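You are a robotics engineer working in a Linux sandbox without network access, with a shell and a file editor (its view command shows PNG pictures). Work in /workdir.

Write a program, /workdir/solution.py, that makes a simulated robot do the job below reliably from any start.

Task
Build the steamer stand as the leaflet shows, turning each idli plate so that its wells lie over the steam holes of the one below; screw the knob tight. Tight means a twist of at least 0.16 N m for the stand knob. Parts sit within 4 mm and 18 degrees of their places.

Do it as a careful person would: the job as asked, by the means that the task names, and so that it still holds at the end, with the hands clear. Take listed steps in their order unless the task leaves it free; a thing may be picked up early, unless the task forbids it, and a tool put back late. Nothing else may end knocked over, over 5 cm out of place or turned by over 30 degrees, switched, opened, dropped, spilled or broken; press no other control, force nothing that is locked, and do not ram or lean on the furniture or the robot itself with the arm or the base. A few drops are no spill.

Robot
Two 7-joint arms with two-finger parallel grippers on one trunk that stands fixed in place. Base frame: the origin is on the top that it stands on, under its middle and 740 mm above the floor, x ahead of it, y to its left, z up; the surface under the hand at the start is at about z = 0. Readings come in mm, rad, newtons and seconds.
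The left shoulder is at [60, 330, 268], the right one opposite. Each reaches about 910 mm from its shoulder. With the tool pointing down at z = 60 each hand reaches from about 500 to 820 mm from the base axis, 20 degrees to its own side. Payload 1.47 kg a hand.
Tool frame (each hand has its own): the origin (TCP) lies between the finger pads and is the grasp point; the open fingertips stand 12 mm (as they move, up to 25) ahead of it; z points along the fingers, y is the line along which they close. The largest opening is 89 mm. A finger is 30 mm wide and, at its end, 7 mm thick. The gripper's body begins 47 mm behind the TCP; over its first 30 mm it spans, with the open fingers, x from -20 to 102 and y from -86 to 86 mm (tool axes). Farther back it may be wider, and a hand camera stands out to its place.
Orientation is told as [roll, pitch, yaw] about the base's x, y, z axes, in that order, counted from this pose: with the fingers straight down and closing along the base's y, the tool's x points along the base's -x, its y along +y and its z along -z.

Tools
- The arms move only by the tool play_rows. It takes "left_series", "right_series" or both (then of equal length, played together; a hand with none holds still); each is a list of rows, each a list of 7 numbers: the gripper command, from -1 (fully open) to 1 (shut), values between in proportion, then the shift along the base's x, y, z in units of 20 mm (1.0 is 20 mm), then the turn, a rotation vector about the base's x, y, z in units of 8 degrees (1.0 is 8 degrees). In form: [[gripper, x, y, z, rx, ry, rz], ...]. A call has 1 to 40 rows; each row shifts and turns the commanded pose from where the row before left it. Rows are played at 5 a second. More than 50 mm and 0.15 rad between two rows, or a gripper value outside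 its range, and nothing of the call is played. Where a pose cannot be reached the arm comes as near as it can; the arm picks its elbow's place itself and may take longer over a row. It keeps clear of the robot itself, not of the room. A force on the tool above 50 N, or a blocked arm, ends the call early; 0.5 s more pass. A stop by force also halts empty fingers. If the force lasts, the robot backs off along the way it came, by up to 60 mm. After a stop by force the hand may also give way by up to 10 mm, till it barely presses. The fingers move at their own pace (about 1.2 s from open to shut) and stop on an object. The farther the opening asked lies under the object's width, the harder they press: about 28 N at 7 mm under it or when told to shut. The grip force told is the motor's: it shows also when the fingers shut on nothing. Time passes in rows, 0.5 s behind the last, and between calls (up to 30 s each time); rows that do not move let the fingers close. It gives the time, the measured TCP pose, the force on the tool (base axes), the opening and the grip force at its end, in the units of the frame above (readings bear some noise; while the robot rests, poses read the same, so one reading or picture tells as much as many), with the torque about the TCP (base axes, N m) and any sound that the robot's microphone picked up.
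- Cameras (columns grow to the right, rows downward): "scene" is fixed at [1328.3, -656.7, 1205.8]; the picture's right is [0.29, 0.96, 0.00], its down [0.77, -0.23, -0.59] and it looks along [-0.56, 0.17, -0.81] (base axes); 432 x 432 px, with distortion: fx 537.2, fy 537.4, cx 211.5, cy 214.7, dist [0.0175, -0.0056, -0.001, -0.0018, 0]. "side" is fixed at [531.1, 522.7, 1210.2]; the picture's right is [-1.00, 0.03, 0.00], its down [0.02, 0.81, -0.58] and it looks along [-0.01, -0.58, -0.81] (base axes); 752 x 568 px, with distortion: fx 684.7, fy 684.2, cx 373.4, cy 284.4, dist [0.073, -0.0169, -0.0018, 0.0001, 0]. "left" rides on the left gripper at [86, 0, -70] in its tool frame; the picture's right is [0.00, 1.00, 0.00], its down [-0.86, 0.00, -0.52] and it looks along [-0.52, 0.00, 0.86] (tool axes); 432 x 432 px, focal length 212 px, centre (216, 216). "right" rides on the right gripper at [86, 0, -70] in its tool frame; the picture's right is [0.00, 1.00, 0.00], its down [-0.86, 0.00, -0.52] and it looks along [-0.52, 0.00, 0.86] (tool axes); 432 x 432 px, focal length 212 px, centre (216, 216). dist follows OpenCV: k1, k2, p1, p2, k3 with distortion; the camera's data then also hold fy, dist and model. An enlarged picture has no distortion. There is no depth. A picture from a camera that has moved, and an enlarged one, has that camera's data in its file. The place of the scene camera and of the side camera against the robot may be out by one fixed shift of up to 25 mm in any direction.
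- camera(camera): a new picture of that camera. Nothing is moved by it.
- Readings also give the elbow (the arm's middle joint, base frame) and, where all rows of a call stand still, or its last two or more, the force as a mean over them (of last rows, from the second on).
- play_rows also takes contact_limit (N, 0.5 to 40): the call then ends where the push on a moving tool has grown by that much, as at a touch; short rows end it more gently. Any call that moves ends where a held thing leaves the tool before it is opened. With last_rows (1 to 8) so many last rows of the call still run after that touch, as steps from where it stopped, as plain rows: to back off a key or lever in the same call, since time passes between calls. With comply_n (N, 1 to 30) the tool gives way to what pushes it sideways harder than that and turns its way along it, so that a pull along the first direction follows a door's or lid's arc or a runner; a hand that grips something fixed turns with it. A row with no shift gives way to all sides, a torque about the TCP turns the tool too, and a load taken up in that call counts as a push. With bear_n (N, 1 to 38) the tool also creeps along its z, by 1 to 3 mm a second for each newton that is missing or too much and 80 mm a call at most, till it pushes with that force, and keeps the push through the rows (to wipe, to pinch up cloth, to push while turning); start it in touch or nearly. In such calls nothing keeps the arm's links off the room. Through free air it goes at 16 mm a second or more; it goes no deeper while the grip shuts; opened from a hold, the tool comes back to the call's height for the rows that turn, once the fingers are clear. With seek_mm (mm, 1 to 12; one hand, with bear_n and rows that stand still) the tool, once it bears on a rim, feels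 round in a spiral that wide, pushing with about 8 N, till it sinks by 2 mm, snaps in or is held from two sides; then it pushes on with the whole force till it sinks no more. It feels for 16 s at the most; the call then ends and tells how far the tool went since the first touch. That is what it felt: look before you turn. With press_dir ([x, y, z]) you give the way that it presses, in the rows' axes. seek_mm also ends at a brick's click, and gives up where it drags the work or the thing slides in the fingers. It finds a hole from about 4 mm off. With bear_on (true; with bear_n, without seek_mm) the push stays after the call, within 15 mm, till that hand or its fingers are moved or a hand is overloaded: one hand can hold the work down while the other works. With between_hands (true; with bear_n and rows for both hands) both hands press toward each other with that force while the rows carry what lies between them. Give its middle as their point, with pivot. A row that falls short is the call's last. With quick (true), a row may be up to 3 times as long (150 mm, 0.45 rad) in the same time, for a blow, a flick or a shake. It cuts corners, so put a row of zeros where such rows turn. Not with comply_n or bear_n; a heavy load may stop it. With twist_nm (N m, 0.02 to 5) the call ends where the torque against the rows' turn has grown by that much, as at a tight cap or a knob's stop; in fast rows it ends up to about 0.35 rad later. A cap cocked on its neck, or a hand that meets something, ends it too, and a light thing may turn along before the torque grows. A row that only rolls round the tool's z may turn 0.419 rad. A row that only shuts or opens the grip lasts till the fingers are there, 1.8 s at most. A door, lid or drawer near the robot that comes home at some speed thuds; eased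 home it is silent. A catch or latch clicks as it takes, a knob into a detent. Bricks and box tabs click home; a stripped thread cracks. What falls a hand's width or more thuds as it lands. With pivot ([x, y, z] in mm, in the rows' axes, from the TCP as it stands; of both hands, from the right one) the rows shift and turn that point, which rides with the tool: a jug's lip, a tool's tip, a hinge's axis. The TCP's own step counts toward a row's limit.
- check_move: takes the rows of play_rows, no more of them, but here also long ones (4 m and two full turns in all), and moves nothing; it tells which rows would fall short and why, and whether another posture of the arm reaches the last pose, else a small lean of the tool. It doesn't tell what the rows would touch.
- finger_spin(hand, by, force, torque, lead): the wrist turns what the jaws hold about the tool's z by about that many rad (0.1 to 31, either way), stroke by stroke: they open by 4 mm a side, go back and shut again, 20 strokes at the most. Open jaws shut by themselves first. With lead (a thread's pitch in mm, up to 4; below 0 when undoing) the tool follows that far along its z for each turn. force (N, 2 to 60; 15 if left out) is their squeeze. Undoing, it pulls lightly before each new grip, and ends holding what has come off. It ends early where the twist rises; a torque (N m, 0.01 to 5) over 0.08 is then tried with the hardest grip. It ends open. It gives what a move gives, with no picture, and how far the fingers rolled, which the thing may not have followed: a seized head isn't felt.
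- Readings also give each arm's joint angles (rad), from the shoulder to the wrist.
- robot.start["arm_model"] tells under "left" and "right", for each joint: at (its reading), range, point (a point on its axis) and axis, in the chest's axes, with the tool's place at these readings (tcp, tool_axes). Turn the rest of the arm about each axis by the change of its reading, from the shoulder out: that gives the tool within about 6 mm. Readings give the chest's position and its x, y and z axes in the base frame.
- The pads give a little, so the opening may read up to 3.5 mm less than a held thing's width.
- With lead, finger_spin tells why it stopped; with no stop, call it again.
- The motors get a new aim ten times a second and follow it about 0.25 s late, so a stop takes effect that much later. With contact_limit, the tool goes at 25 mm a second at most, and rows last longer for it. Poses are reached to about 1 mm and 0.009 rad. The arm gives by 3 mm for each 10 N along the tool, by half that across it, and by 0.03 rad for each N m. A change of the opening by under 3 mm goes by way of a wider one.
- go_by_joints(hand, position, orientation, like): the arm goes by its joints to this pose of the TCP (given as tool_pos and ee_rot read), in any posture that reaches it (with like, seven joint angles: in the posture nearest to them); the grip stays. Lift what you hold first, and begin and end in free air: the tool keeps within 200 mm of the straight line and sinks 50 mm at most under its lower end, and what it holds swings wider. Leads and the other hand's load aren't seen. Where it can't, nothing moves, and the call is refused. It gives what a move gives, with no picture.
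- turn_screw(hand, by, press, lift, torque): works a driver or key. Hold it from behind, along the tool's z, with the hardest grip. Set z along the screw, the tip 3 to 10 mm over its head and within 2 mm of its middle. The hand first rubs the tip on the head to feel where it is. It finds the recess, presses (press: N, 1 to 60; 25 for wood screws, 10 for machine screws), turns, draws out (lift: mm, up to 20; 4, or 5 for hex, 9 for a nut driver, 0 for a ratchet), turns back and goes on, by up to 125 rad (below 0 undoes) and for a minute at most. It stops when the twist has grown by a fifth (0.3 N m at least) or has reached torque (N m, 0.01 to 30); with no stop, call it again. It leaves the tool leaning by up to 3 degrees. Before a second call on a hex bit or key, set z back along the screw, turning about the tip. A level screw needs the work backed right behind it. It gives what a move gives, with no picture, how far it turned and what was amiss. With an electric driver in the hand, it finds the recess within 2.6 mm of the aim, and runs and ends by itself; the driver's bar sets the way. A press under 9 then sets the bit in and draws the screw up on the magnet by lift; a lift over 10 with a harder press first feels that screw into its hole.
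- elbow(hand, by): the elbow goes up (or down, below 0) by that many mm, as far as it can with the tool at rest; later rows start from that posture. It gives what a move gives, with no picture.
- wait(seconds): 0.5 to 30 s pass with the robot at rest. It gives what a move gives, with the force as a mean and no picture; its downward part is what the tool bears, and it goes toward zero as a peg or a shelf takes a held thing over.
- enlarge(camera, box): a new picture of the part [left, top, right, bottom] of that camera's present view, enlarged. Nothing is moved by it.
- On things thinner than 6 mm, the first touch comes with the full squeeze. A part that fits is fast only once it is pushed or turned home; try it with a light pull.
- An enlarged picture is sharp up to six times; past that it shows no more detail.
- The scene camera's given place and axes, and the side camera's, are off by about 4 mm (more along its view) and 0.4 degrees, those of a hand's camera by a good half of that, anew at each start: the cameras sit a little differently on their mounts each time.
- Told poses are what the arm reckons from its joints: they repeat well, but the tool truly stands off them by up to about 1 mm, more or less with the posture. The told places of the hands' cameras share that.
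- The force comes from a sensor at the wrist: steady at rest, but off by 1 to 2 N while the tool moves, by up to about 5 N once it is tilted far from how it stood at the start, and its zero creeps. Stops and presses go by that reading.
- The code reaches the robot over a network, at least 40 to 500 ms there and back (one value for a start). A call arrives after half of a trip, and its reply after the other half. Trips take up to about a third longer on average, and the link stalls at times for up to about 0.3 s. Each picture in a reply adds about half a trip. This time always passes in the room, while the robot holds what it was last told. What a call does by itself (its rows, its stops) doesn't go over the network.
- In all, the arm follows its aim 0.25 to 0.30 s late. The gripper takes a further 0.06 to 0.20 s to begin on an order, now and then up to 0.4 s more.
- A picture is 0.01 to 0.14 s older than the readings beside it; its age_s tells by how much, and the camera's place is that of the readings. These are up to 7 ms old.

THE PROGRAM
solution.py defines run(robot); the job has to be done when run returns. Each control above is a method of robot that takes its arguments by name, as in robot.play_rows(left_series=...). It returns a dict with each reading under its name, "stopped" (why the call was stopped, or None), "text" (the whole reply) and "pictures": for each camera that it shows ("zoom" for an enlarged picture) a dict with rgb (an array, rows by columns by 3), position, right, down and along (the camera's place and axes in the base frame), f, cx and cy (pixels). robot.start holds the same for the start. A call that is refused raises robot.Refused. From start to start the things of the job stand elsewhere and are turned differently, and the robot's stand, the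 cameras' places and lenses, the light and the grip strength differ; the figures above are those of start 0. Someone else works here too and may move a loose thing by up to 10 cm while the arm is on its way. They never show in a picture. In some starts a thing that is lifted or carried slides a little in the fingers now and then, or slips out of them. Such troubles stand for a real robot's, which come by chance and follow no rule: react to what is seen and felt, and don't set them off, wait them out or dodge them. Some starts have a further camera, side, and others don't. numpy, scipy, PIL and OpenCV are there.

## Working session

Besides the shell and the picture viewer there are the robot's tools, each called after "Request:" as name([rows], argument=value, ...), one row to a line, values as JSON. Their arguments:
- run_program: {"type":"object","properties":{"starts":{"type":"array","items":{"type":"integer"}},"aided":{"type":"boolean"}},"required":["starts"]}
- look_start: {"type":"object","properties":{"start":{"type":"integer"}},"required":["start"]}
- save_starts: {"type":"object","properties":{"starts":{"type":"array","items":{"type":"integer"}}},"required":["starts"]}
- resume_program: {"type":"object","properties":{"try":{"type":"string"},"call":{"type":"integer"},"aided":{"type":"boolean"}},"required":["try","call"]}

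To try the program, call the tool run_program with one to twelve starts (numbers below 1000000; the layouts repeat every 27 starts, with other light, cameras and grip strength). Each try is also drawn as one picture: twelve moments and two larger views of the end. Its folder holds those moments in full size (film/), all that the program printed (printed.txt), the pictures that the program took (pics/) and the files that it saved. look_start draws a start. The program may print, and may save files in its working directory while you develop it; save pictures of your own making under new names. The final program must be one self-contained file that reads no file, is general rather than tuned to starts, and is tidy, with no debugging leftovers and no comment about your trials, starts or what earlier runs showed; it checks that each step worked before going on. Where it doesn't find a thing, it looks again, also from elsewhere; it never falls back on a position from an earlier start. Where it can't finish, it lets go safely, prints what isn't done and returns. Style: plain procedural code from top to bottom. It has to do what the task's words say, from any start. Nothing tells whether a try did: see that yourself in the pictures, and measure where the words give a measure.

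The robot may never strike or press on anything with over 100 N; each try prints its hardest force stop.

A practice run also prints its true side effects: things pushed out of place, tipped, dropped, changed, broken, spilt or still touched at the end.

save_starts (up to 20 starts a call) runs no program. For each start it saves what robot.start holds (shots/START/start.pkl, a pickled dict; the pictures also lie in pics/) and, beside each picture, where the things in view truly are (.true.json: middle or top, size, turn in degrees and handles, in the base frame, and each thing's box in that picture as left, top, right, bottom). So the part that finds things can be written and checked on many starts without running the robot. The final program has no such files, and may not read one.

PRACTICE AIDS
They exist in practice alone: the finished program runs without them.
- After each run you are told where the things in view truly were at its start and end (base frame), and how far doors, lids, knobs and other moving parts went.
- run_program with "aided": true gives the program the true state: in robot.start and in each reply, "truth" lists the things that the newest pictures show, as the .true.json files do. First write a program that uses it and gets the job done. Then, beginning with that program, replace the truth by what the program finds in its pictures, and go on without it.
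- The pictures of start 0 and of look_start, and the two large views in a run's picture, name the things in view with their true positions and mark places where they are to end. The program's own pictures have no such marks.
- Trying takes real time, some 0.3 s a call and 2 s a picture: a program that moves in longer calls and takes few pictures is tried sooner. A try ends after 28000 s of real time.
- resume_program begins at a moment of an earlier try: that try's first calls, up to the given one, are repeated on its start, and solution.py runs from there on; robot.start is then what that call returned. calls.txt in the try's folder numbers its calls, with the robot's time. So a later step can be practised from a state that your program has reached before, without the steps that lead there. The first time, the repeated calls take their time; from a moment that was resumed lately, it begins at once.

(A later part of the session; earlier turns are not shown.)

View /workdir/view/scenes0.png

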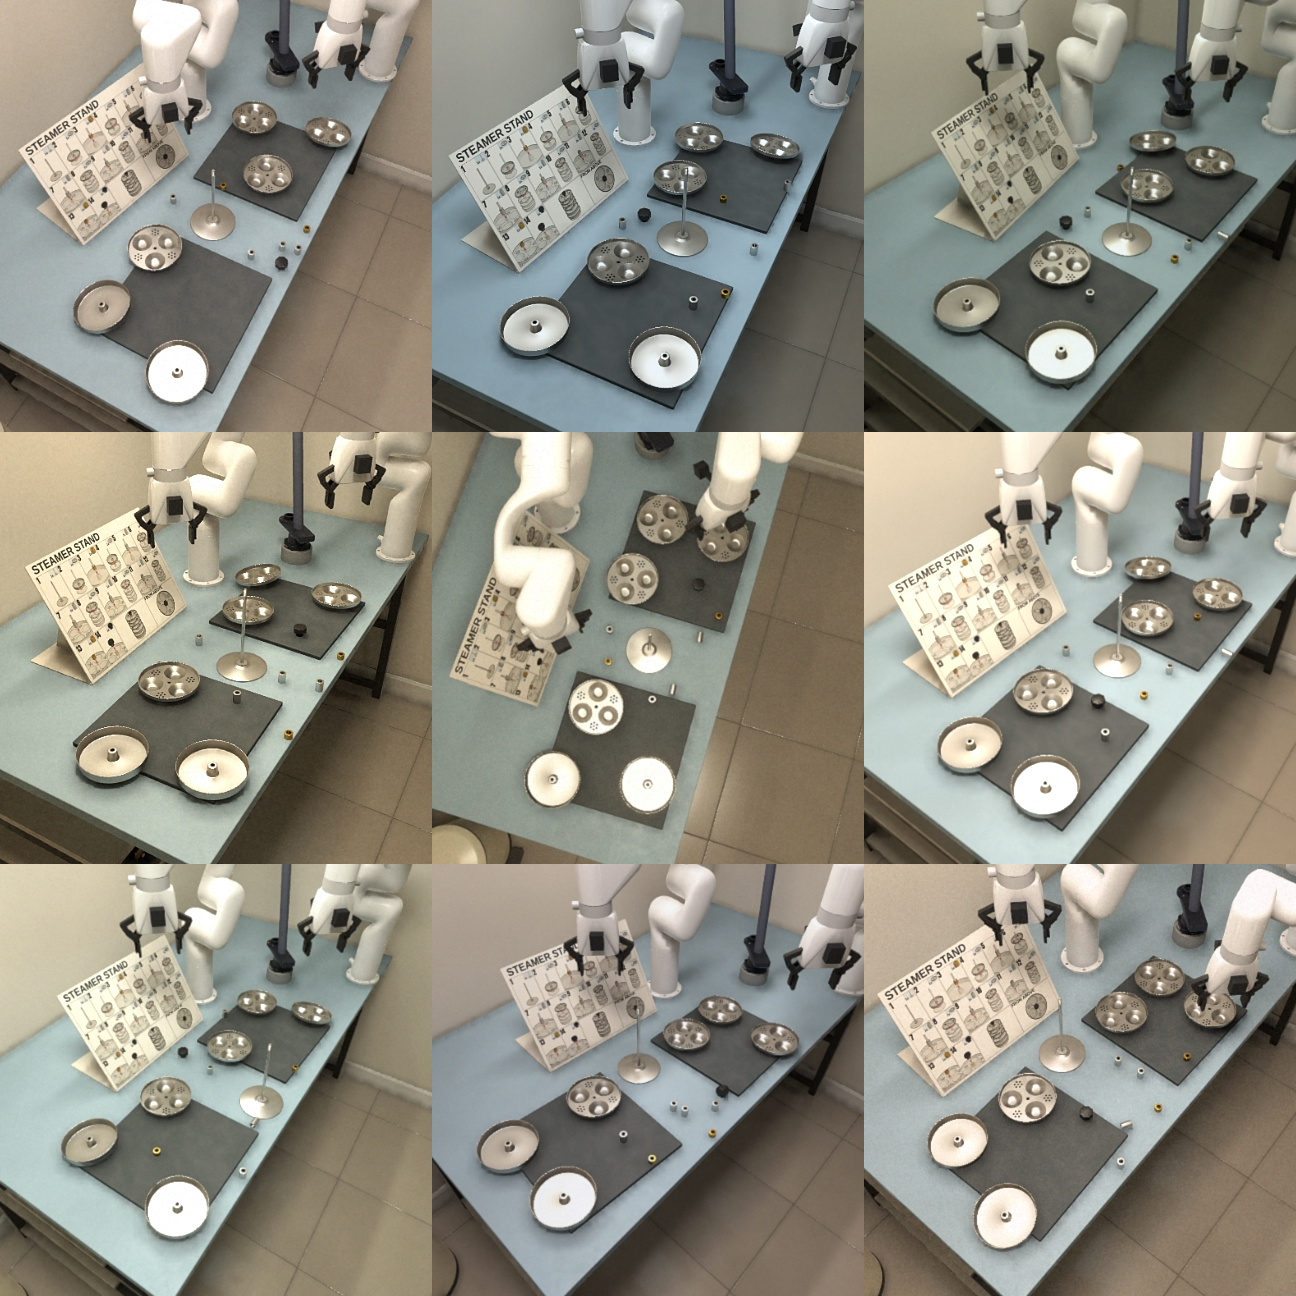

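View /workdir/view/scenes1.png

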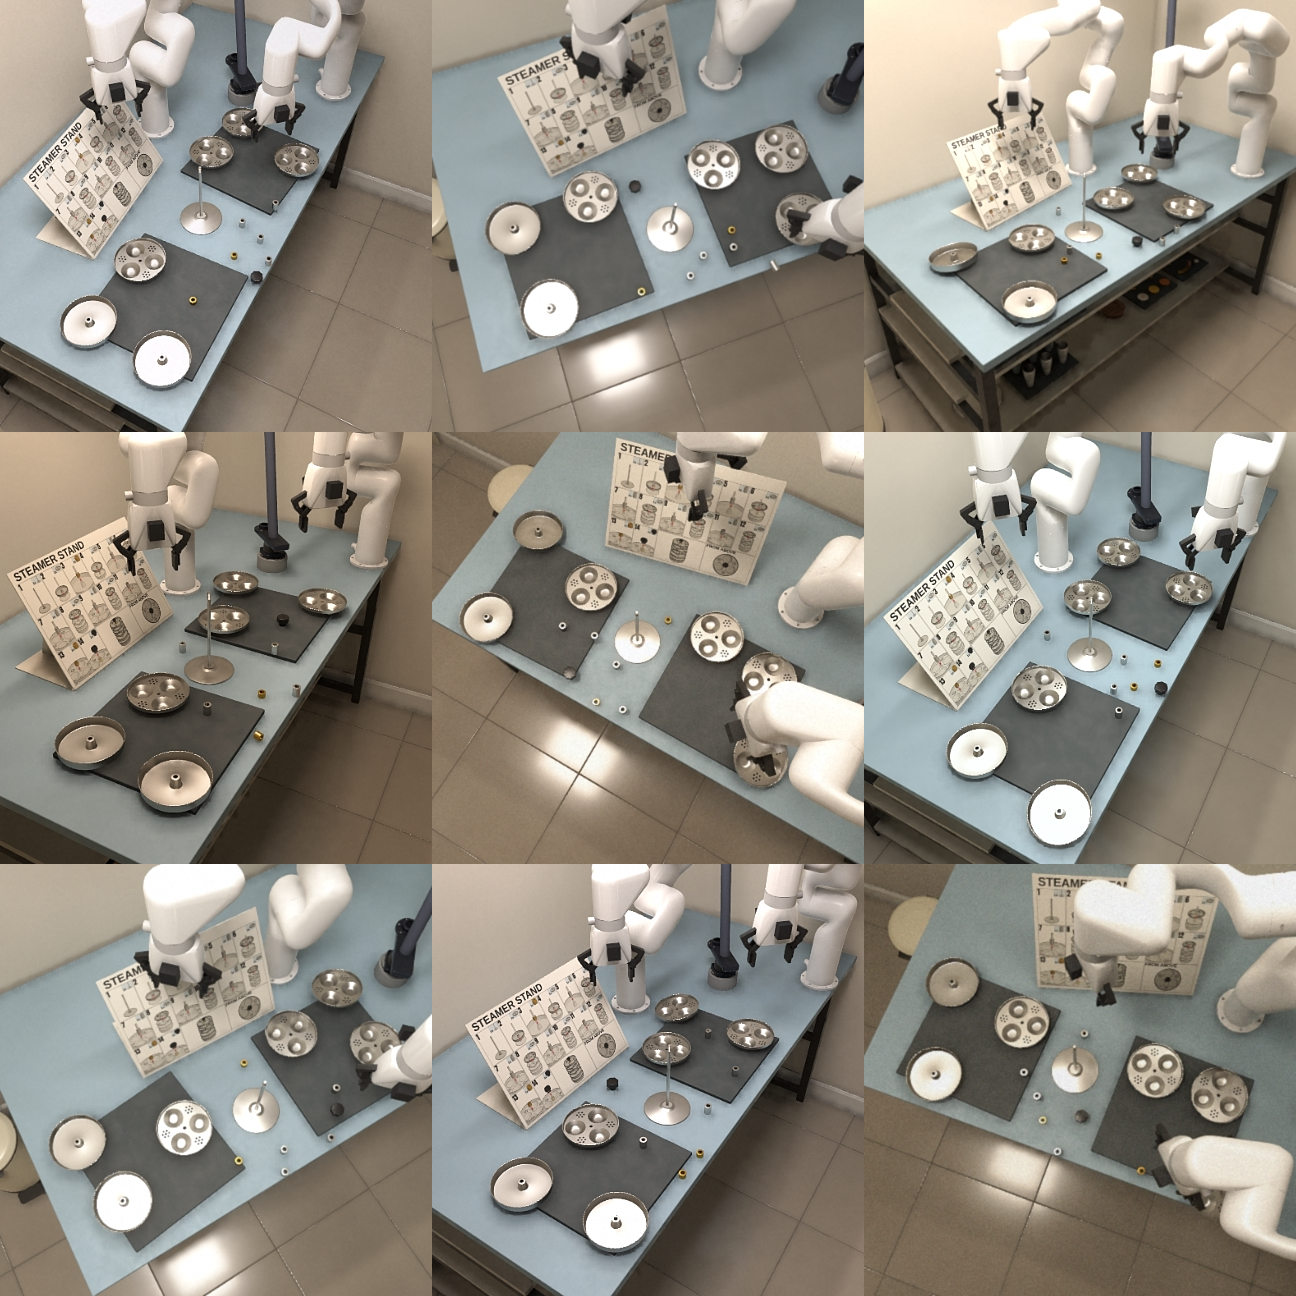

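View /workdir/view/scenes2.png

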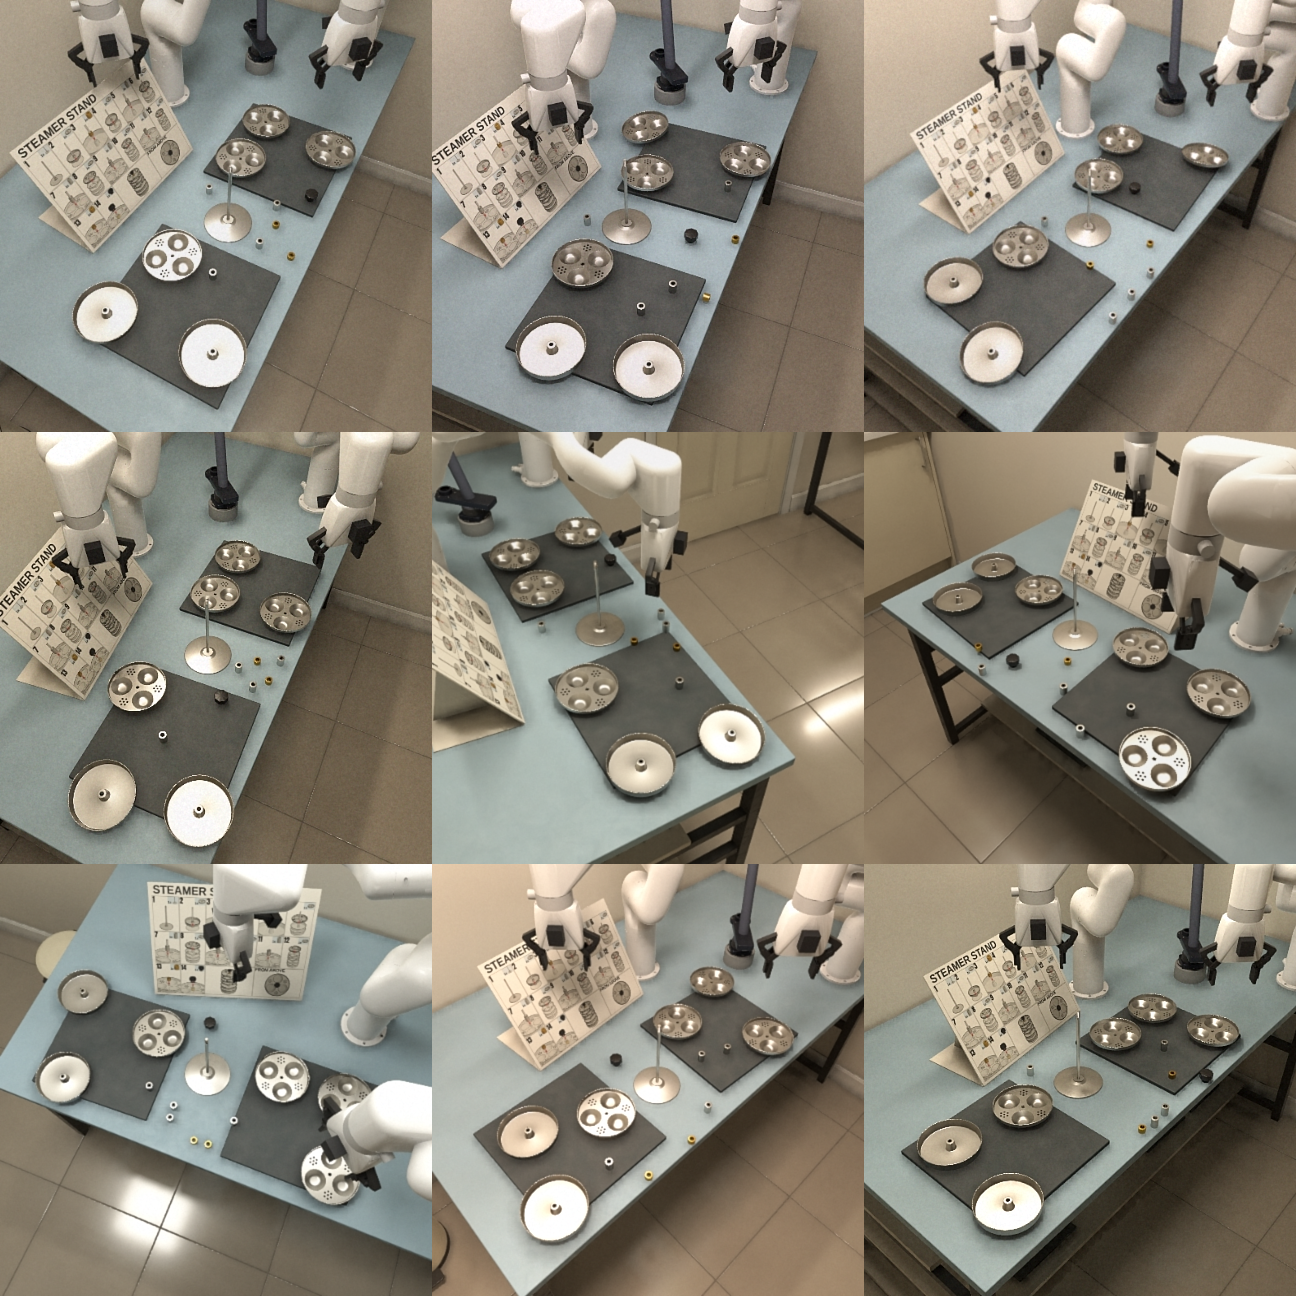

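```bash
cd /workdir && cat > dev/truth.py <<'E'
import json,glob,pickle
def truth(s):
    th={}
    for f in glob.glob(f'/workdir/shots/{s}/pics/*.true.json'):
        for t in json.load(open(f))['things']:
            th[(t['name'],tuple(t['centre']))]=t
    return [th[k] for k in sorted(th)]
if __name__=='__main__':
    for s in range(27):
        o=[]
        for t in truth(s):
            n={'dhokla pan':'P','idli plate':'I','long spacer':'L','short spacer':'S','stand knob':'K','steamer stand':'ST','steamer stand leaflet':'LF','plate board':'B','pan board':'B2'}[t['name']]
            o.append(f"{n}({t['centre'][0]:.0f},{t['centre'][1]:.0f}"+(f",t{t['tilt']}" if t['tilt'] else '')+(f",y{t['yaw']:.0f}" if n in('LF',) else '')+')')
        print(s,' '.join(o))
E
python3 dev/truth.py
cat > solution.py <<'E'
import numpy as np
def run(robot):
    tr=robot.start['truth']
    print(type(tr), str(tr)[:600])
    p=robot.start['pictures']['scene']
    for t in tr:
        if 'leaflet' in t['name']:
            c=np.array(t['centre'])
    for cam in ('scene','side'):
        p=robot.start['pictures'][cam]
        d=c-p['position']; z=d@p['along']
        u=p['cx']+p['f']*(d@p['right'])/z; v=p['cy']+p['f']*(d@p['down'])/z
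        r=230*p['f']/z
        H,W=p['rgb'].shape[:2]
        b=[max(0,u-r),max(0,v-r),min(W,u+r),min(H,v+r)]
        o=robot.enlarge(camera=cam,box=[int(x) for x in b])
        print(o['text'],{k:(v if k!='rgb' else v.shape) for k,v in o['pictures']['zoom'].items()})
        if cam=='scene':
          for i in range(2):
            for j in range(2):
                bb=[b[0]+i*(b[2]-b[0])/2,b[1]+j*(b[3]-b[1])/2,b[0]+(i+1)*(b[2]-b[0])/2,b[1]+(j+1)*(b[3]-b[1])/2]
                o=robot.enlarge(camera=cam,box=[int(x) for x in bb])
E
```

```text
0 P(676,-725,t10) P(883,-596) I(182,-162) I(303,31,t11) I(408,-203) I(554,-567) L(404,-480) L(638,-334) L(638,-247) L(660,-213) B(341,-175) S(406,-335) S(602,-163) K(687,-270) ST(501,-395) LF(283,-619,y123)
1 P(685,-741) P(844,-521) I(169,-170) I(274,16,t11) I(327,-291) I(570,-532) L(435,-481) L(445,-36) L(619,-218) L(734,-417) B(343,-159) S(435,-213) S(727,-340) K(425,-422) ST(520,-357) LF(308,-636,y127)
2 P(723,-652) P(871,-468) I(143,-112,t12) I(267,23) I(361,-180) I(627,-443) L(433,-351) L(562,-32,t90) L(586,-127) L(734,-390) B(343,-88) S(239,-228) S(626,-172) K(471,-411) ST(535,-268) LF(282,-540,y143)
3 P(780,-700) P(869,-524) I(135,-178,t12) I(313,-7) I(328,-276) I(586,-548) L(415,-435) L(617,-286) L(669,-215) L(676,-415) B(333,-156) S(565,-111) S(801,-342) K(456,-176) ST(537,-359) LF(305,-635,y135)
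4 P(701,-657) P(824,-451) I(223,-88) I(332,-239) I(343,32) I(590,-478) L(425,-354) L(553,-151,t90) L(641,-342) L(641,-281,t90) B(343,-88) S(497,-397) S(527,-81) K(429,-89) ST(520,-286) LF(301,-530,y134)
5 P(714,-706) P(843,-555) I(136,-171,t11) I(293,-9) I(364,-229) I(588,-533) L(442,-460) L(509,-51,t90) L(547,-214) L(735,-412) B(328,-142) S(371,-89) S(618,-295) K(638,-411) ST(485,-334) LF(343,-657,y131)
6 P(664,-727,t9) P(880,-544) I(183,-149) I(278,17,t11) I(391,-302) I(560,-525) L(221,-275) L(468,-380) L(682,-305,t90) L(826,-379) B(331,-164) S(518,-131) S(728,-570) K(378,-447) ST(610,-264) LF(282,-567,y132)
7 P(729,-734) P(863,-591) I(223,-159) I(343,-279) I(368,-18) I(585,-543) L(610,-338) L(612,-230) L(627,-310) L(712,-466) B(343,-159) S(694,-248) S(773,-400) K(561,-201,t90) ST(455,-425) LF(259,-580,y131)
8 P(651,-677) P(842,-570,t10) I(185,-124) I(302,-247) I(308,-7) I(551,-510) L(450,-274) L(494,-222) L(636,-278,t90) L(738,-305) B(305,-127) S(458,-97) S(595,-194) K(607,-372) ST(403,-416) LF(304,-624,y131)
9 P(739,-663) P(890,-514) I(159,-53) I(263,-196) I(375,50) I(600,-502) L(525,-81) L(552,-192) L(621,-163) L(697,-168) B(314,-78) S(649,-250) S(759,-399) K(740,-219) ST(488,-297) LF(323,-556,y139)
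10 P(727,-625) P(863,-444) I(227,-86) I(347,-233) I(387,33) I(568,-486) L(525,14,t90) L(533,-100) L(582,-159) L(643,-167) B(348,-86) S(490,-120) S(731,-260) K(489,-396) ST(550,-265) LF(335,-566,y143)
11 P(691,-678,t9) P(876,-436) I(142,-104) I(343,-209) I(394,26) I(598,-463) L(411,-395) L(512,-13) L(582,-66) L(650,-346) B(343,-88) S(653,-260) S(697,-359) K(587,-143) ST(514,-307) LF(301,-563,y142)
12 P(722,-684) P(873,-545) I(133,-174) I(317,27) I(336,-278) I(607,-519) L(417,-415) L(507,-198) L(671,-210) L(689,-429) B(324,-157) S(653,-288) S(787,-347,t90) K(383,-123) ST(516,-373) LF(296,-610,y133)
13 P(706,-743,t10) P(891,-521) I(223,-159) I(311,18,t12) I(316,-305) I(602,-531) L(591,-304) L(605,-185) L(627,-392) L(702,-441) B(343,-159) S(424,-390) S(666,-225) K(712,-312) ST(520,-357) LF(305,-626,y147)
14 P(700,-677) P(898,-533,t9) I(110,-128) I(281,-284) I(328,19) I(567,-498) L(383,-432) L(525,-255) L(612,-313) L(693,-328) B(291,-118) S(559,-170) S(615,-259) K(646,-197) ST(472,-335) LF(345,-630,y135)
15 P(707,-704) P(814,-550) I(108,-149,t12) I(257,-20) I(281,-248) I(605,-457) L(407,-105) L(536,-95) L(595,-203) L(648,-190) B(308,-124) S(388,-353) S(651,-306) K(462,-93) ST(507,-293) LF(281,-521,y135)
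16 P(739,-709) P(880,-519) I(150,-198,t11) I(328,-20) I(343,-279) I(598,-534) L(296,-140) L(475,-116) L(588,-227) L(677,-417) B(343,-159) S(724,-287) S(776,-344) K(445,-455) ST(551,-327) LF(346,-599,y131)
17 P(723,-720) P(858,-508) I(232,-153) I(347,-277) I(351,42,t12) I(601,-540) L(467,-444) L(646,-346) L(650,-413) L(656,-198) B(352,-157) S(491,-69) S(658,-286) K(566,-252) ST(528,-371) LF(292,-607,y151)
18 P(760,-633) P(911,-436) I(293,-88) I(414,-209) I(456,45) I(664,-463) L(484,-320) L(587,-167) L(684,-249) L(739,-385) B(414,-88) S(640,-189) S(736,-187) K(592,-74) ST(593,-302) LF(382,-544,y130)
19 P(765,-605) P(880,-442) I(152,-147,t12) I(348,-224) I(398,46) I(583,-481) L(441,-423) L(473,-47) L(720,-318) L(749,-405) B(352,-83) S(634,-112) S(763,-256,t90) K(589,-210) ST(487,-337) LF(303,-545,y128)
20 P(656,-715) P(862,-633,t9) I(176,-209) I(287,28,t12) I(334,-304) I(571,-547) L(478,-476) L(690,-237) L(748,-298) L(807,-356) B(326,-153) S(591,-213) S(650,-382) K(399,-212) ST(512,-363) LF(271,-598,y135)
21 P(833,-576,t10) P(931,-402) I(255,-49) I(378,-167) I(512,-11) I(607,-449) L(629,-194) L(646,-86) L(694,-183) L(753,-426) B(376,-47) S(622,-140) S(687,-137) K(704,-270) ST(555,-251) LF(361,-524,y142)
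22 P(731,-678) P(890,-553,t8) I(190,-125) I(312,-243) I(320,32) I(559,-528) L(374,-361) L(647,-228) L(675,-282) L(752,-451) B2(685,-506) B(310,-123) S(612,-347) S(717,-337) K(455,-68) ST(511,-313)
23 P(774,-693) P(865,-528) I(229,-122) I(378,-284) I(407,35) I(632,-549) L(434,-89) L(548,-49) L(578,-170) L(773,-247) B(378,-124) S(563,-267) S(788,-322) K(699,-271) ST(537,-374) LF(356,-574,y133)
24 P(739,-730) P(863,-506) I(223,-159) I(343,-279) I(349,-10) I(591,-525) L(507,-221) L(629,-322) L(650,-296) L(668,-392) B(343,-159) S(588,-197) S(617,-220) K(450,-503) ST(513,-375) LF(324,-651,y153)
25 P(718,-570) P(897,-479) I(153,-103) I(338,-215) I(387,35) I(660,-393) L(439,-82) L(468,-153) L(627,-145) L(795,-376) B(344,-95) S(718,-189) S(812,-288) K(479,-383) ST(549,-272) LF(291,-524,y141)
26 P(722,-683) P(891,-553) I(223,-159) I(343,-279) I(344,-13) I(614,-526) L(399,-155) L(465,-510) L(634,-195) L(671,-225) B(343,-159) S(513,-155) S(687,-257) K(518,-70) ST(505,-390) LF(285,-569,y141)
```

Request:
run_program(starts=[1], aided=true)

```text
start 1: the program ran to its end; ended at 1 s after 6 calls; force stops 0; side effects: none; picture: runs/003_start1/film.png
truly, at the start (base frame, mm): steamer stand middle [520.0, -357.0, 107.0], turned 135.0 degrees; dhokla pan middle [844.0, -521.0, 23.0], turned -79.0 degrees; short spacer middle [727.0, -340.0, 19.0], turned -135.0 degrees; dhokla pan middle [685.0, -741.0, 23.0], turned -39.0 degrees; long spacer middle [734.0, -417.0, 25.0], turned -165.0 degrees; idli plate middle [570.0, -532.0, 24.0], turned 141.0 degrees; long spacer middle [435.0, -481.0, 13.0], turned -167.0 degrees; idli plate middle [327.0, -291.0, 24.0], turned -8.0 degrees; long spacer middle [619.0, -218.0, 13.0], turned -14.0 degrees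; idli plate middle [169.0, -170.0, 24.0], turned 56.0 degrees; long spacer middle [445.0, -36.0, 25.0], turned -142.0 degrees; idli plate middle [274.0, 16.0, 21.0], turned -136.0 degrees; short spacer middle [435.0, -213.0, 19.0], turned 71.0 degrees; stand knob middle [425.0, -422.0, 13.0], turned -89.0 degrees; steamer stand leaflet middle [308.0, -636.0, 133.0], turned 127.0 degrees; plate board middle [343.0, -159.0, 6.0], turned 135.0 degrees
truly, at the end (base frame, mm): steamer stand middle [520.0, -357.0, 107.0], turned 135.0 degrees; dhokla pan middle [844.0, -521.0, 23.0], turned -79.0 degrees; short spacer middle [727.0, -340.0, 19.0], turned -135.0 degrees; dhokla pan middle [685.0, -741.0, 23.0], turned -39.0 degrees; long spacer middle [734.0, -417.0, 25.0], turned -165.0 degrees; idli plate middle [570.0, -532.0, 24.0], turned 141.0 degrees; long spacer middle [435.0, -481.0, 13.0], turned -167.0 degrees; idli plate middle [327.0, -291.0, 24.0], turned -8.0 degrees; long spacer middle [619.0, -218.0, 13.0], turned -14.0 degrees; idli plate middle [169.0, -170.0, 24.0], turned 56.0 degrees; long spacer middle [445.0, -36.0, 25.0], turned -142.0 degrees; idli plate middle [274.0, 16.0, 21.0], turned -136.0 degrees; short spacer middle [435.0, -213.0, 19.0], turned 71.0 degrees; stand knob middle [425.0, -422.0, 13.0], turned -89.0 degrees; steamer stand leaflet middle [308.0, -636.0, 133.0], turned 127.0 degrees; plate board middle [343.0, -159.0, 6.0], turned 135.0 degrees
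<class 'list'> [{'name': 'steamer stand', 'centre': [520.0, -357.0, 107.0], 'size': [124.0, 124.0, 214.0], 'yaw': 135.0, 'tilt': 0, 'foot_top_z': [0.0, 214.0]}, {'name': 'dhokla pan', 'centre': [844.0, -521.0, 23.0], 'size': [140.0, 140.0, 22.0], 'yaw': -79.0, 'tilt': 0, 'foot_top_z': [12.0, 34.0]}, {'name': 'short spacer', 'centre': [727.0, -340.0, 19.0], 'size': [18.0, 18.0, 14.0], 'yaw': -135.0, 'tilt': 0, 'foot_top_z': [12.0, 26.0]}, {'name': 'dhokla pan', 'centre': [685.0, -741.0, 23.0], 'size': [140.0, 140.0, 22.0], 'yaw': -39.0, 'tilt': 0, 'foot_top_z': [12.0, 34.0]}, {'name': 'long spacer', 'centre':
2.29 times; it has an f, cx and cy of its own {'position': array([1481.1, -762.7,  986.4]), 'right': array([0.3131, 0.9497, 0.    ]), 'down': array([ 0.6281, -0.2071, -0.7501]), 'along': array([-0.7123,  0.2349, -0.6614]), 'f': 1348.5, 'cx': 448.7, 'cy': 332.8, 'age_s': 0.042, 'rgb': (432, 432, 3)}
2.05 times; it has an f, cx and cy of its own {'position': array([  797.7, -1079.2,   774.7]), 'right': array([0.9594, 0.282 , 0.    ]), 'down': array([ 0.2089, -0.7107, -0.6718]), 'along': array([-0.1895,  0.6445, -0.7407]), 'f': 1058.9, 'cx': 765.0, 'cy': 267.7, 'age_s': 0.025, 'rgb': (567, 752, 3)}
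```

```bash
cd /workdir && ls -R runs | head -50; cat runs/003_start1/calls.txt; python3 -c "
from PIL import Image
import glob
f=sorted(glob.glob('runs/003_start1/pics/*zoom.png'))
print(f)
ims=[Image.open(x) for x in f]
print([i.size for i in ims])
W=Image.new('RGB',(864,864))
k=1
for i in range(2):
  for j in range(2):
    W.paste(ims[k],(432*i,432*j));k+=1
W.resize((1500,1500),Image.LANCZOS).save('view/a.png')
"
```

```text
runs:
003_start1

runs/003_start1:
calls.txt
film
film.png
pics
printed.txt
solution.py

runs/003_start1/film:
00_0s.png
01_0s.png
02_0s.png
03_0s.png
04_0s.png
05_0s.png
06_1s.png
07_1s.png
08_1s.png
09_1s.png
10_1s.png
11_1s.png

runs/003_start1/pics:
000_left.json
000_left.png
000_right.json
000_right.png
000_scene.json
000_scene.png
000_side.json
000_side.png
001_zoom.json
001_zoom.png
002_zoom.json
002_zoom.png
003_zoom.json
003_zoom.png
004_zoom.json
004_zoom.png
005_zoom.json
005_zoom.png
006_zoom.json
006_zoom.png
1 0.1 s enlarge
2 0.3 s enlarge
3 0.6 s enlarge
4 0.8 s enlarge
5 1.0 s enlarge
6 1.3 s enlarge
['runs/003_start1/pics/001_zoom.png', 'runs/003_start1/pics/002_zoom.png', 'runs/003_start1/pics/003_zoom.png', 'runs/003_start1/pics/004_zoom.png', 'runs/003_start1/pics/005_zoom.png', 'runs/003_start1/pics/006_zoom.png']
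[(432, 432), (432, 432), (432, 432), (432, 432), (432, 432), (752, 567)]
```

View /workdir/view/a.png

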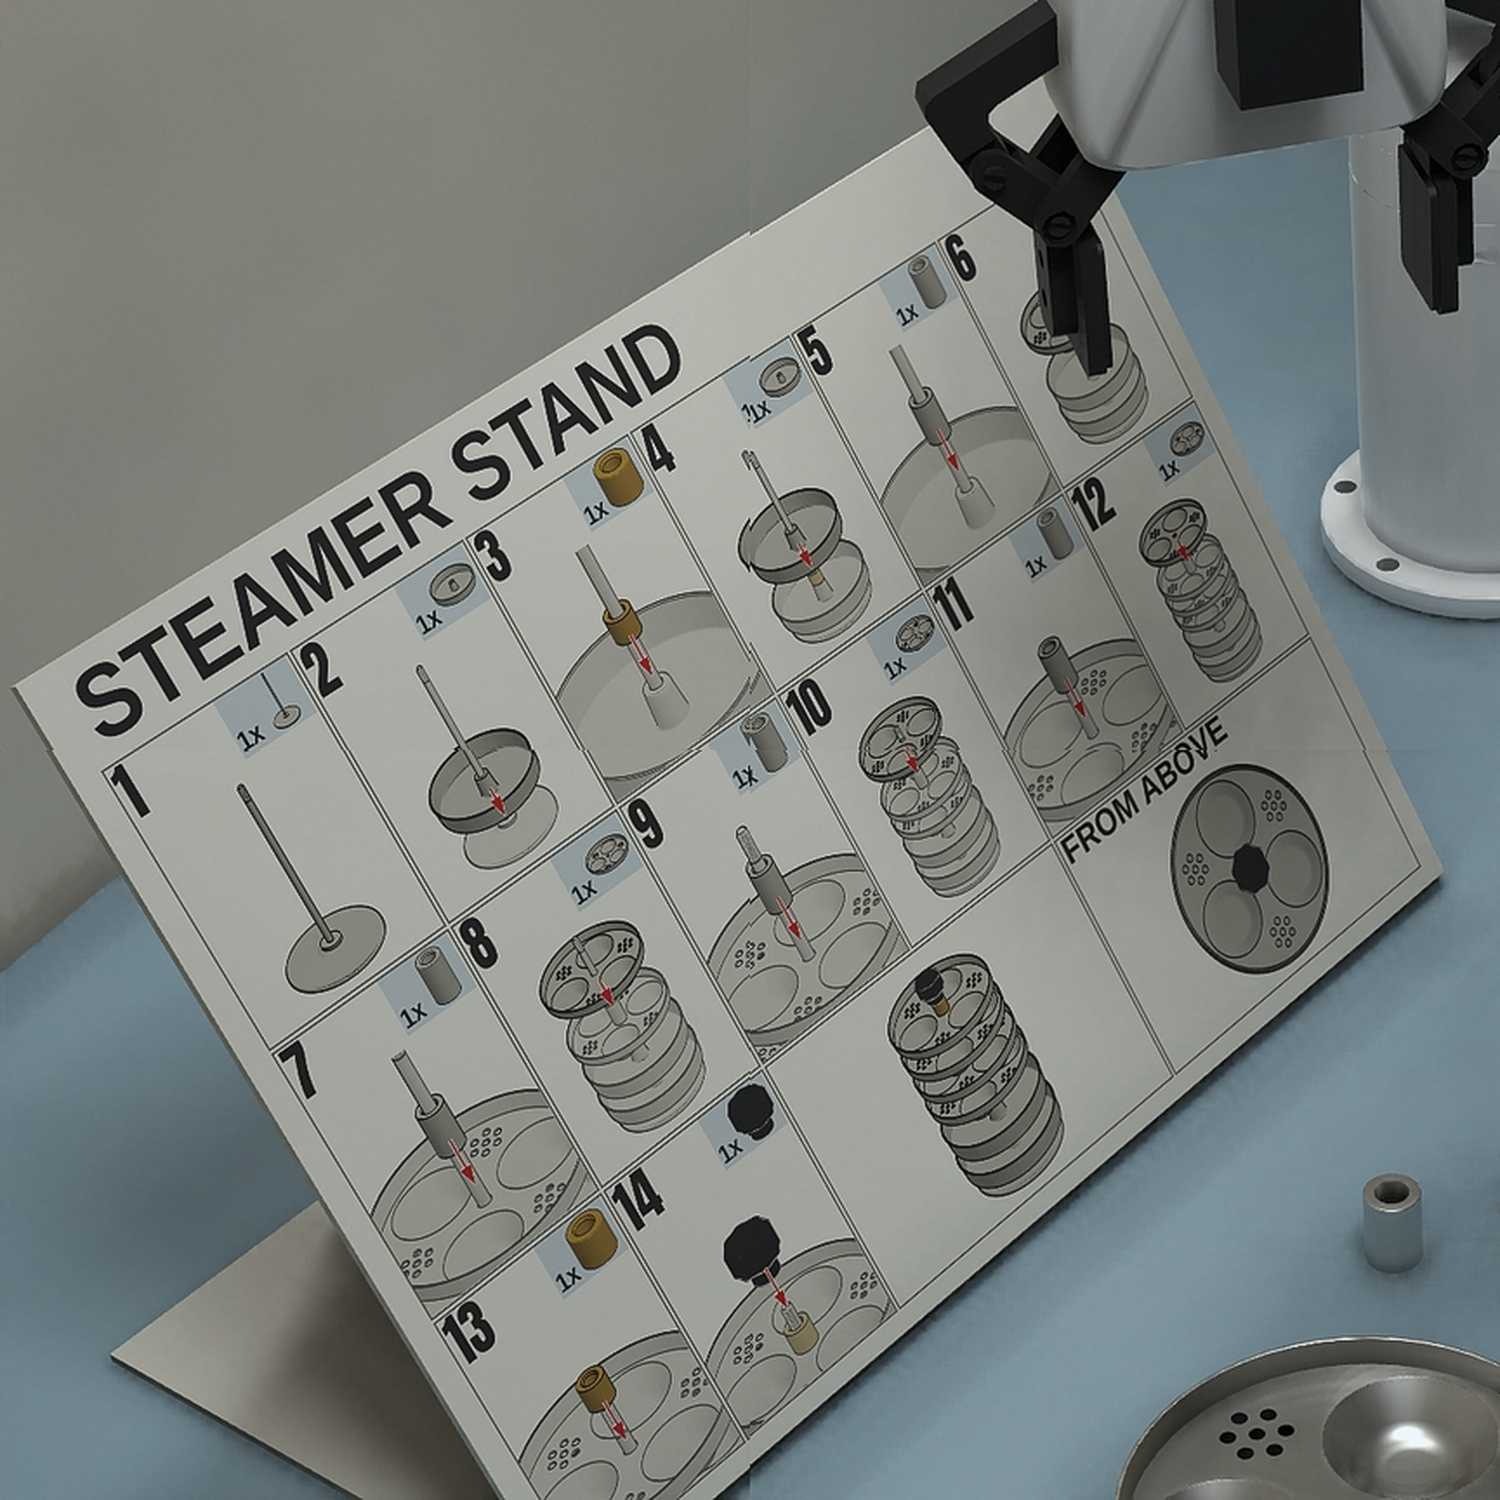

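```bash
cd /workdir
python3 - <<'E'
import pickle,numpy as np,json
from scipy.spatial.transform import Rotation as Ro
D=np.diag([-1,1,-1.])
for s in range(8):
    d=pickle.load(open(f'shots/{s}/start.pkl','rb'))
    o=[]
    for h in('left','right'):
        R=Ro.from_euler('xyz',d[h+'_ee_rot']).as_matrix()@D
        p=d['pictures'][h]
        o.append((np.round(R.T@(p['position']-d[h+'_tool_pos']),1),np.round(R.T@p['along'],3),np.round(R.T@p['right'],3),p['f']))
    print(o)
orders=set()
for s in range(27):
    orders.add(tuple(t['name'] for t in json.load(open(f'shots/{s}/pics/000_scene.true.json'))['things'] if 'board' not in t['name'] and 'leaf' not in t['name']))
for o in orders: print([x[:2] for x in o])
E
cat > dev/base.py <<'E'
import numpy as np, cv2, pickle
from scipy.spatial.transform import Rotation as Rot
DOWN=np.diag([-1.,1.,-1.])
S={'grip':{'left':-1.,'right':-1.}}
def pose(hand='right'):
    r=S['last']
    return np.array(r[hand+'_tool_pos'],float), Rot.from_euler('xyz',r[hand+'_ee_rot']).as_matrix()@DOWN
def ori(yaw,lean=0.):
    "yaw in deg; lean>0: camera on the upper side, fingers point towards the camera's side"
    return Rot.from_euler('z',yaw,degrees=True).as_matrix()@DOWN@Rot.from_euler('y',lean,degrees=True).as_matrix()
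def note(r):
    if 'right_tool_pos' in r: S['last']=r
    if 'truth' in r: S['truth']=r['truth']
    return r
def move(robot,p,R=None,hand='right',step=35.,turn=.13,tail=0,**kw):
    p0,R0=pose(hand)
    if R is None: R=R0
    d=np.array(p,float)-p0; w=Rot.from_matrix(R@R0.T).as_rotvec()
    n=max(1,int(np.ceil(max(np.linalg.norm(d)/step,np.linalg.norm(w)/turn))))
    g=S['grip'][hand]
    rows=[[g,*(d/n/20),*(np.degrees(w)/n/8)]]*n+[[g,0,0,0,0,0,0]]*tail
    for i in range(0,len(rows),40):
        r=note(robot.play_rows(**{hand+'_series':[[float(x) for x in q] for q in rows[i:i+40]]},**kw))
        if r['stopped']: break
    p1,R1=pose(hand)
    print('move',hand,np.round(p,1),'err',np.round(p1-p,1),round(float(np.degrees(Rot.from_matrix(R@R1.T).magnitude())),2),'F',r[hand+'_force'],r['stopped'],'t',r['clock'])
    return r
def grip(robot,mm,hand='right',n=1):
    g=float(np.clip(1-2*mm/89,-1,1)); S['grip'][hand]=g
    r=note(robot.play_rows(**{hand+'_series':[[g,0,0,0,0,0,0]]*n}))
    print('grip',mm,r[hand+'_opening'],r[hand+'_grasp_force'],r[hand+'_force'],r[hand+'_ft_torque'],r['stopped'])
    return r
def proj(p,X):
    d=np.asarray(X,float)-p['position']; z=d@p['along']
    return np.stack([p['cx']+p['f']*(d@p['right'])/z,p['cy']+p['f']*(d@p['down'])/z],-1),z
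CAM_T=np.array([86.,0,-70]); CAM_R=np.array([[0,1,0],[-.857,0,-.5155],[-.5155,0,.857]]).T
def camnow(cam):
    if cam in('left','right'):
        p,R=pose(cam); A=R@CAM_R
        return dict(position=p+R@CAM_T,right=A[:,0],down=A[:,1],along=A[:,2],f=212.3,cx=216,cy=216,size=(432,432))
    q=dict(S['start']['pictures'][cam]); q['size']=q['rgb'].shape[1::-1]; return q
def zoom(robot,cam,X,rad):
    p=camnow(cam); (u,v),z=proj(p,X); W,H=p['size']
    r=min(rad*p['f']/z,H/2); rx=r*W/H
    u=np.clip(u,rx,W-rx); v=np.clip(v,r,H-r)
    o=robot.enlarge(camera=cam,box=[int(u-rx),int(v-r),int(u-rx)+int(2*rx),int(v-r)+int(2*r)])
    note(o)
    return o['pictures']['zoom']
def begin(robot):
    S['start']=robot.start; note(robot.start)
def things(name,tr=None):
    return [t for t in (tr or S['truth']) if t['name']==name]
def lookat(robot,X,yaw,lean,dist,hand='right'):
    R=ori(yaw,lean); c=np.array(X,float)-R@CAM_R[:,2]*dist
    return move(robot,c-R@CAM_T,R,hand)
E
cat > dev/e1.py <<'E'
def run(robot):
    begin(robot); tr=robot.start['truth']
    st=np.array(things('steamer stand',tr)[0]['centre']); tip=st+[0,0,107]
    r=move(robot,[400,200,330],hand='left'); print(r['text'], list(r), list(r['pictures']))
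    r=lookat(robot,tip,0,-30,150); print(r['text'])
    zoom(robot,'right',tip-[0,0,12],26)
    zoom(robot,'right',st-[0,0,100],70)
    print(robot.check_move(right_series=[[-1,25,0,0,0,0,0]]))
    move(robot,pose()[0]+[0,0,80])
    for mm in (70,50,30,10,0): grip(robot,mm)
    move(robot,[620,-250,250],ori(0))
    zoom(robot,'scene',pose()[0]+[0,0,70],130)
    zoom(robot,'side',pose()[0]+[0,0,70],130)
    move(robot,[620,-250,250],ori(70))
    zoom(robot,'scene',pose()[0]+[0,0,70],130)
    zoom(robot,'side',pose()[0]+[0,0,70],130)
    grip(robot,89)
    move(robot,[620,-250,280],ori(0))
    I=np.array(things('idli plate',tr)[0]['centre'])
    move(robot,[600,-532,280],ori(0))
    lookat(robot,I,0,20,230); zoom(robot,'right',I,80); zoom(robot,'right',I,38)
    lookat(robot,I,0,-20,180); zoom(robot,'right',I,85); zoom(robot,'right',I+[0,60,0],32)
    P=np.array(things('dhokla pan',tr)[1]['centre'])
    lookat(robot,P,-35,-25,180); zoom(robot,'right',P,85); zoom(robot,'right',P,32)
    move(robot,pose()[0]+[0,0,220])
    K=np.array(things('stand knob',tr)[0]['centre'])
    zoom(robot,'side',K,60);zoom(robot,'scene',K,60)
    zoom(robot,'side',I,80)
    zoom(robot,'side',st,120)
E
cat dev/base.py dev/e1.py > solution.py
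```

```text
[(array([ 86.6,  -1.1, -70.5]), array([-0.517,  0.001,  0.856]), array([0.002, 1.   , 0.   ]), 212.3), (array([ 85. ,  -0.1, -69.8]), array([-0.516,  0.002,  0.857]), array([ 0.002,  1.   , -0.001]), 212.3)]
[(array([ 86.1,  -1.1, -70.9]), array([-0.517,  0.   ,  0.856]), array([ 0.,  1., -0.]), 212.3), (array([ 85.3,   0.2, -70. ]), array([-0.518,  0.001,  0.856]), array([ 0.001,  1.   , -0.001]), 212.3)]
[(array([ 84.6,  -0.1, -70.4]), array([-0.518,  0.001,  0.856]), array([ 0.001,  1.   , -0.001]), 212.3), (array([ 86.1,   0.4, -69.8]), array([-0.518,  0.002,  0.855]), array([ 0.001,  1.   , -0.002]), 212.3)]
[(array([ 84.6,   0.2, -70.4]), array([-0.516, -0.   ,  0.857]), array([-0.002,  1.   , -0.001]), 212.3), (array([ 85.9,   0.3, -69.9]), array([-0.516, -0.001,  0.856]), array([-0.001,  1.   ,  0.001]), 212.3)]
[(array([ 86.7,   0.1, -70.9]), array([-0.517,  0.001,  0.856]), array([ 0.001,  1.   , -0.   ]), 212.3), (array([ 85.3,  -0.3, -69.8]), array([-0.517,  0.002,  0.856]), array([ 0.001,  1.   , -0.001]), 212.3)]
[(array([ 85.3,  -1.3, -70.6]), array([-0.516, -0.001,  0.856]), array([-0.001,  1.   , -0.   ]), 212.3), (array([ 85.3,   0.2, -69.9]), array([-0.516,  0.001,  0.857]), array([-0.   ,  1.   , -0.001]), 212.3)]
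[(array([ 84.4,  -0.7, -70.5]), array([-0.518, -0.001,  0.855]), array([0.   , 1.   , 0.002]), 212.3), (array([ 85.7,   0.1, -69.8]), array([-0.518,  0.   ,  0.855]), array([0.002, 1.   , 0.001]), 212.3)]
[(array([ 86.5,  -0.6, -70.4]), array([-0.516,  0.   ,  0.856]), array([ 0.,  1., -0.]), 212.3), (array([ 85.3,  -0.2, -69.6]), array([-0.517, -0.001,  0.856]), array([-0.002,  1.   ,  0.001]), 212.3)]
['st', 'dh', 'sh', 'dh', 'lo', 'id', 'lo', 'id', 'lo', 'id', 'lo', 'id', 'sh', 'st']
```

Request:
run_program(starts=[1], aided=true)

```text
start 1: the program ran to its end; ended at 35 s after 34 calls; force stops 0; side effects: none; picture: runs/004_start1/film.png
truly, at the start (base frame, mm): steamer stand middle [520.0, -357.0, 107.0], turned 135.0 degrees; dhokla pan middle [844.0, -521.0, 23.0], turned -79.0 degrees; short spacer middle [727.0, -340.0, 19.0], turned -135.0 degrees; dhokla pan middle [685.0, -741.0, 23.0], turned -39.0 degrees; long spacer middle [734.0, -417.0, 25.0], turned -165.0 degrees; idli plate middle [570.0, -532.0, 24.0], turned 141.0 degrees; long spacer middle [435.0, -481.0, 13.0], turned -167.0 degrees; idli plate middle [327.0, -291.0, 24.0], turned -8.0 degrees; long spacer middle [619.0, -218.0, 13.0], turned -14.0 degrees; idli plate middle [169.0, -170.0, 24.0], turned 56.0 degrees; long spacer middle [445.0, -36.0, 25.0], turned -142.0 degrees; idli plate middle [274.0, 16.0, 21.0], turned -136.0 degrees; short spacer middle [435.0, -213.0, 19.0], turned 71.0 degrees; stand knob middle [425.0, -422.0, 13.0], turned -89.0 degrees; steamer stand leaflet middle [308.0, -636.0, 133.0], turned 127.0 degrees; plate board middle [343.0, -159.0, 6.0], turned 135.0 degrees
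truly, at the end (base frame, mm): steamer stand middle [520.0, -357.0, 107.0], turned 135.0 degrees; dhokla pan middle [844.0, -521.0, 23.0], turned -79.0 degrees; short spacer middle [727.0, -340.0, 19.0], turned -135.0 degrees; dhokla pan middle [685.0, -741.0, 23.0], turned -39.0 degrees; long spacer middle [734.0, -417.0, 25.0], turned -165.0 degrees; idli plate middle [570.0, -532.0, 24.0], turned 141.0 degrees; long spacer middle [435.0, -481.0, 13.0], turned -167.0 degrees; idli plate middle [327.0, -291.0, 24.0], turned -8.0 degrees; long spacer middle [619.0, -218.0, 13.0], turned -14.0 degrees; idli plate middle [169.0, -170.0, 24.0], turned 56.0 degrees; long spacer middle [445.0, -36.0, 25.0], turned -142.0 degrees; idli plate middle [274.0, 16.0, 21.0], turned -136.0 degrees; short spacer middle [435.0, -213.0, 19.0], turned 71.0 degrees; stand knob middle [425.0, -422.0, 13.0], turned -89.0 degrees; pan board middle [710.0, -540.0, 6.0], turned 135.0 degrees; steamer stand leaflet middle [308.0, -636.0, 133.0], turned 127.0 degrees
, 18.0, 26.0], 'yaw': -167.0, 'tilt': 0, 'foot_top_z': [0.0, 26.0]}, {'name': 'idli plate', 'centre': [327.0, -291.0, 24.0], 'size': [140.0, 140.0, 24.0], 'yaw': -8.0, 'tilt': 0, 'foot_top_z': [12.0, 36.0]}, {'name': 'long spacer', 'centre': [619.0, -218.0, 13.0], 'size': [18.0, 18.0, 26.0], 'yaw': -14.0, 'tilt': 0, 'foot_top_z': [0.0, 26.0]}, {'name': 'idli plate', 'centre': [169.0, -170.0, 24.0], 'size': [140.0, 140.0, 24.0], 'yaw': 56.0, 'tilt': 0, 'foot_top_z': [12.0, 36.0]}, {'name': 'long spacer', 'centre': [445.0, -36.0, 25.0], 'size': [18.0, 18.0, 26.0], 'yaw': -142.0, 'tilt': 0, 'foot_top_z': [12.0, 38.0]}, {'name': 'idli plate', 'centre': [274.0, 16.0, 21.0], 'size': [140.0, 140.0, 24.0], 'yaw': -136.0, 'tilt': 11, 'foot_top_z':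 [-6.0, 48.0]}, {'name': 'short spacer', 'centre': [435.0, -213.0, 19.0], 'size': [18.0, 18.0, 14.0], 'yaw': 71.0, 'tilt': 0, 'foot_top_z': [12.0, 26.0]}, {'name': 'stand knob', 'centre': [425.0, -422.0, 13.0], 'size': [33.0, 33.0, 26.0], 'yaw': -89.0, 'tilt': 0, 'foot_top_z': [0.0, 27.0]}, {'name': 'plate board', 'centre': [343.0, -159.0, 6.0], 'size': [325.0, 325.0, 12.0], 'yaw': 135.0, 'tilt': 0, 'foot_top_z': [0.0, 12.0]}, {'name': 'steamer stand leaflet', 'centre': [308.0, -636.0, 133.0], 'size': [420.0, 193.0, 265.0], 'yaw': 127.0, 'tilt': 0, 'foot_top_z': [0.0, 265.0]}], 'pictures': {}}
move right [ 498.2 -357.3  349.2] err [-0.7  0.2 -0.2] 0.13 F [0.0, 0.7, -0.1] None t 6.0
grip 70 69.9 0.0 [0.3, 0.6, -0.3] [-0.08, -0.02, -0.08] None
grip 50 50.0 0.1 [0.2, 0.3, -0.4] [-0.04, -0.03, -0.06] None
grip 30 30.0 0.1 [0.6, 0.5, -0.6] [-0.08, 0.01, -0.08] None
grip 10 10.0 0.0 [0.5, 0.3, -0.7] [-0.05, -0.02, -0.06] None
grip 0 0.0 22.9 [0.4, 0.3, -0.6] [-0.05, -0.02, -0.06] None
move right [ 620 -250  250] err [ 1.2 -0.4  0.7] 0.28 F [0.7, -0.3, 0.1] None t 14.4
move right [ 620 -250  250] err [-0.5 -0.4 -0.7] 0.52 F [0.3, 0.0, 0.0] None t 17.5
grip 89 88.8 0.3 [-0.1, 0.5, -0.2] [-0.07, -0.01, 0.0] None
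move right [ 620 -250  280] err [ 0.6  0.1 -0.2] 0.33 F [0.4, 0.5, -0.1] None t 22.8
move right [ 600 -532  280] err [-0.4  0.4 -0.2] 0.2 F [0.6, 0.3, -0.7] None t 25.3
move right [ 582.9 -532.   154.6] err [-0.4 -0.3 -0.4] 0.2 F [0.2, 0.3, -0.2] None t 26.9
move right [ 534.8 -532.   100.9] err [ 0.7 -0.1  0.3] 0.31 F [0.1, 0.0, -0.2] None t 29.2
move right [ 650.8 -717.    96.5] err [1.1 0.6 0.4] 0.22 F [0.5, 0.6, 0.4] None t 31.8
move right [ 651.9 -716.4  316.9] err [-1.4 -0.6 -0.3] 0.18 F [-0.1, -0.2, 0.0] None t 34.5
```

```bash
cd /workdir; ls runs; ls runs/*4_start1/pics | grep png | tr '\n' ' '
```

```text
003_start1
004_start1
000_left.png 000_right.png 000_scene.png 000_side.png 003_zoom.png 004_zoom.png 015_zoom.png 016_zoom.png 019_zoom.png 020_zoom.png 026_zoom.png 027_zoom.png 030_zoom.png 031_zoom.png 033_zoom.png 034_zoom.png 037_zoom.png 038_zoom.png 039_zoom.png 040_zoom.png 
```

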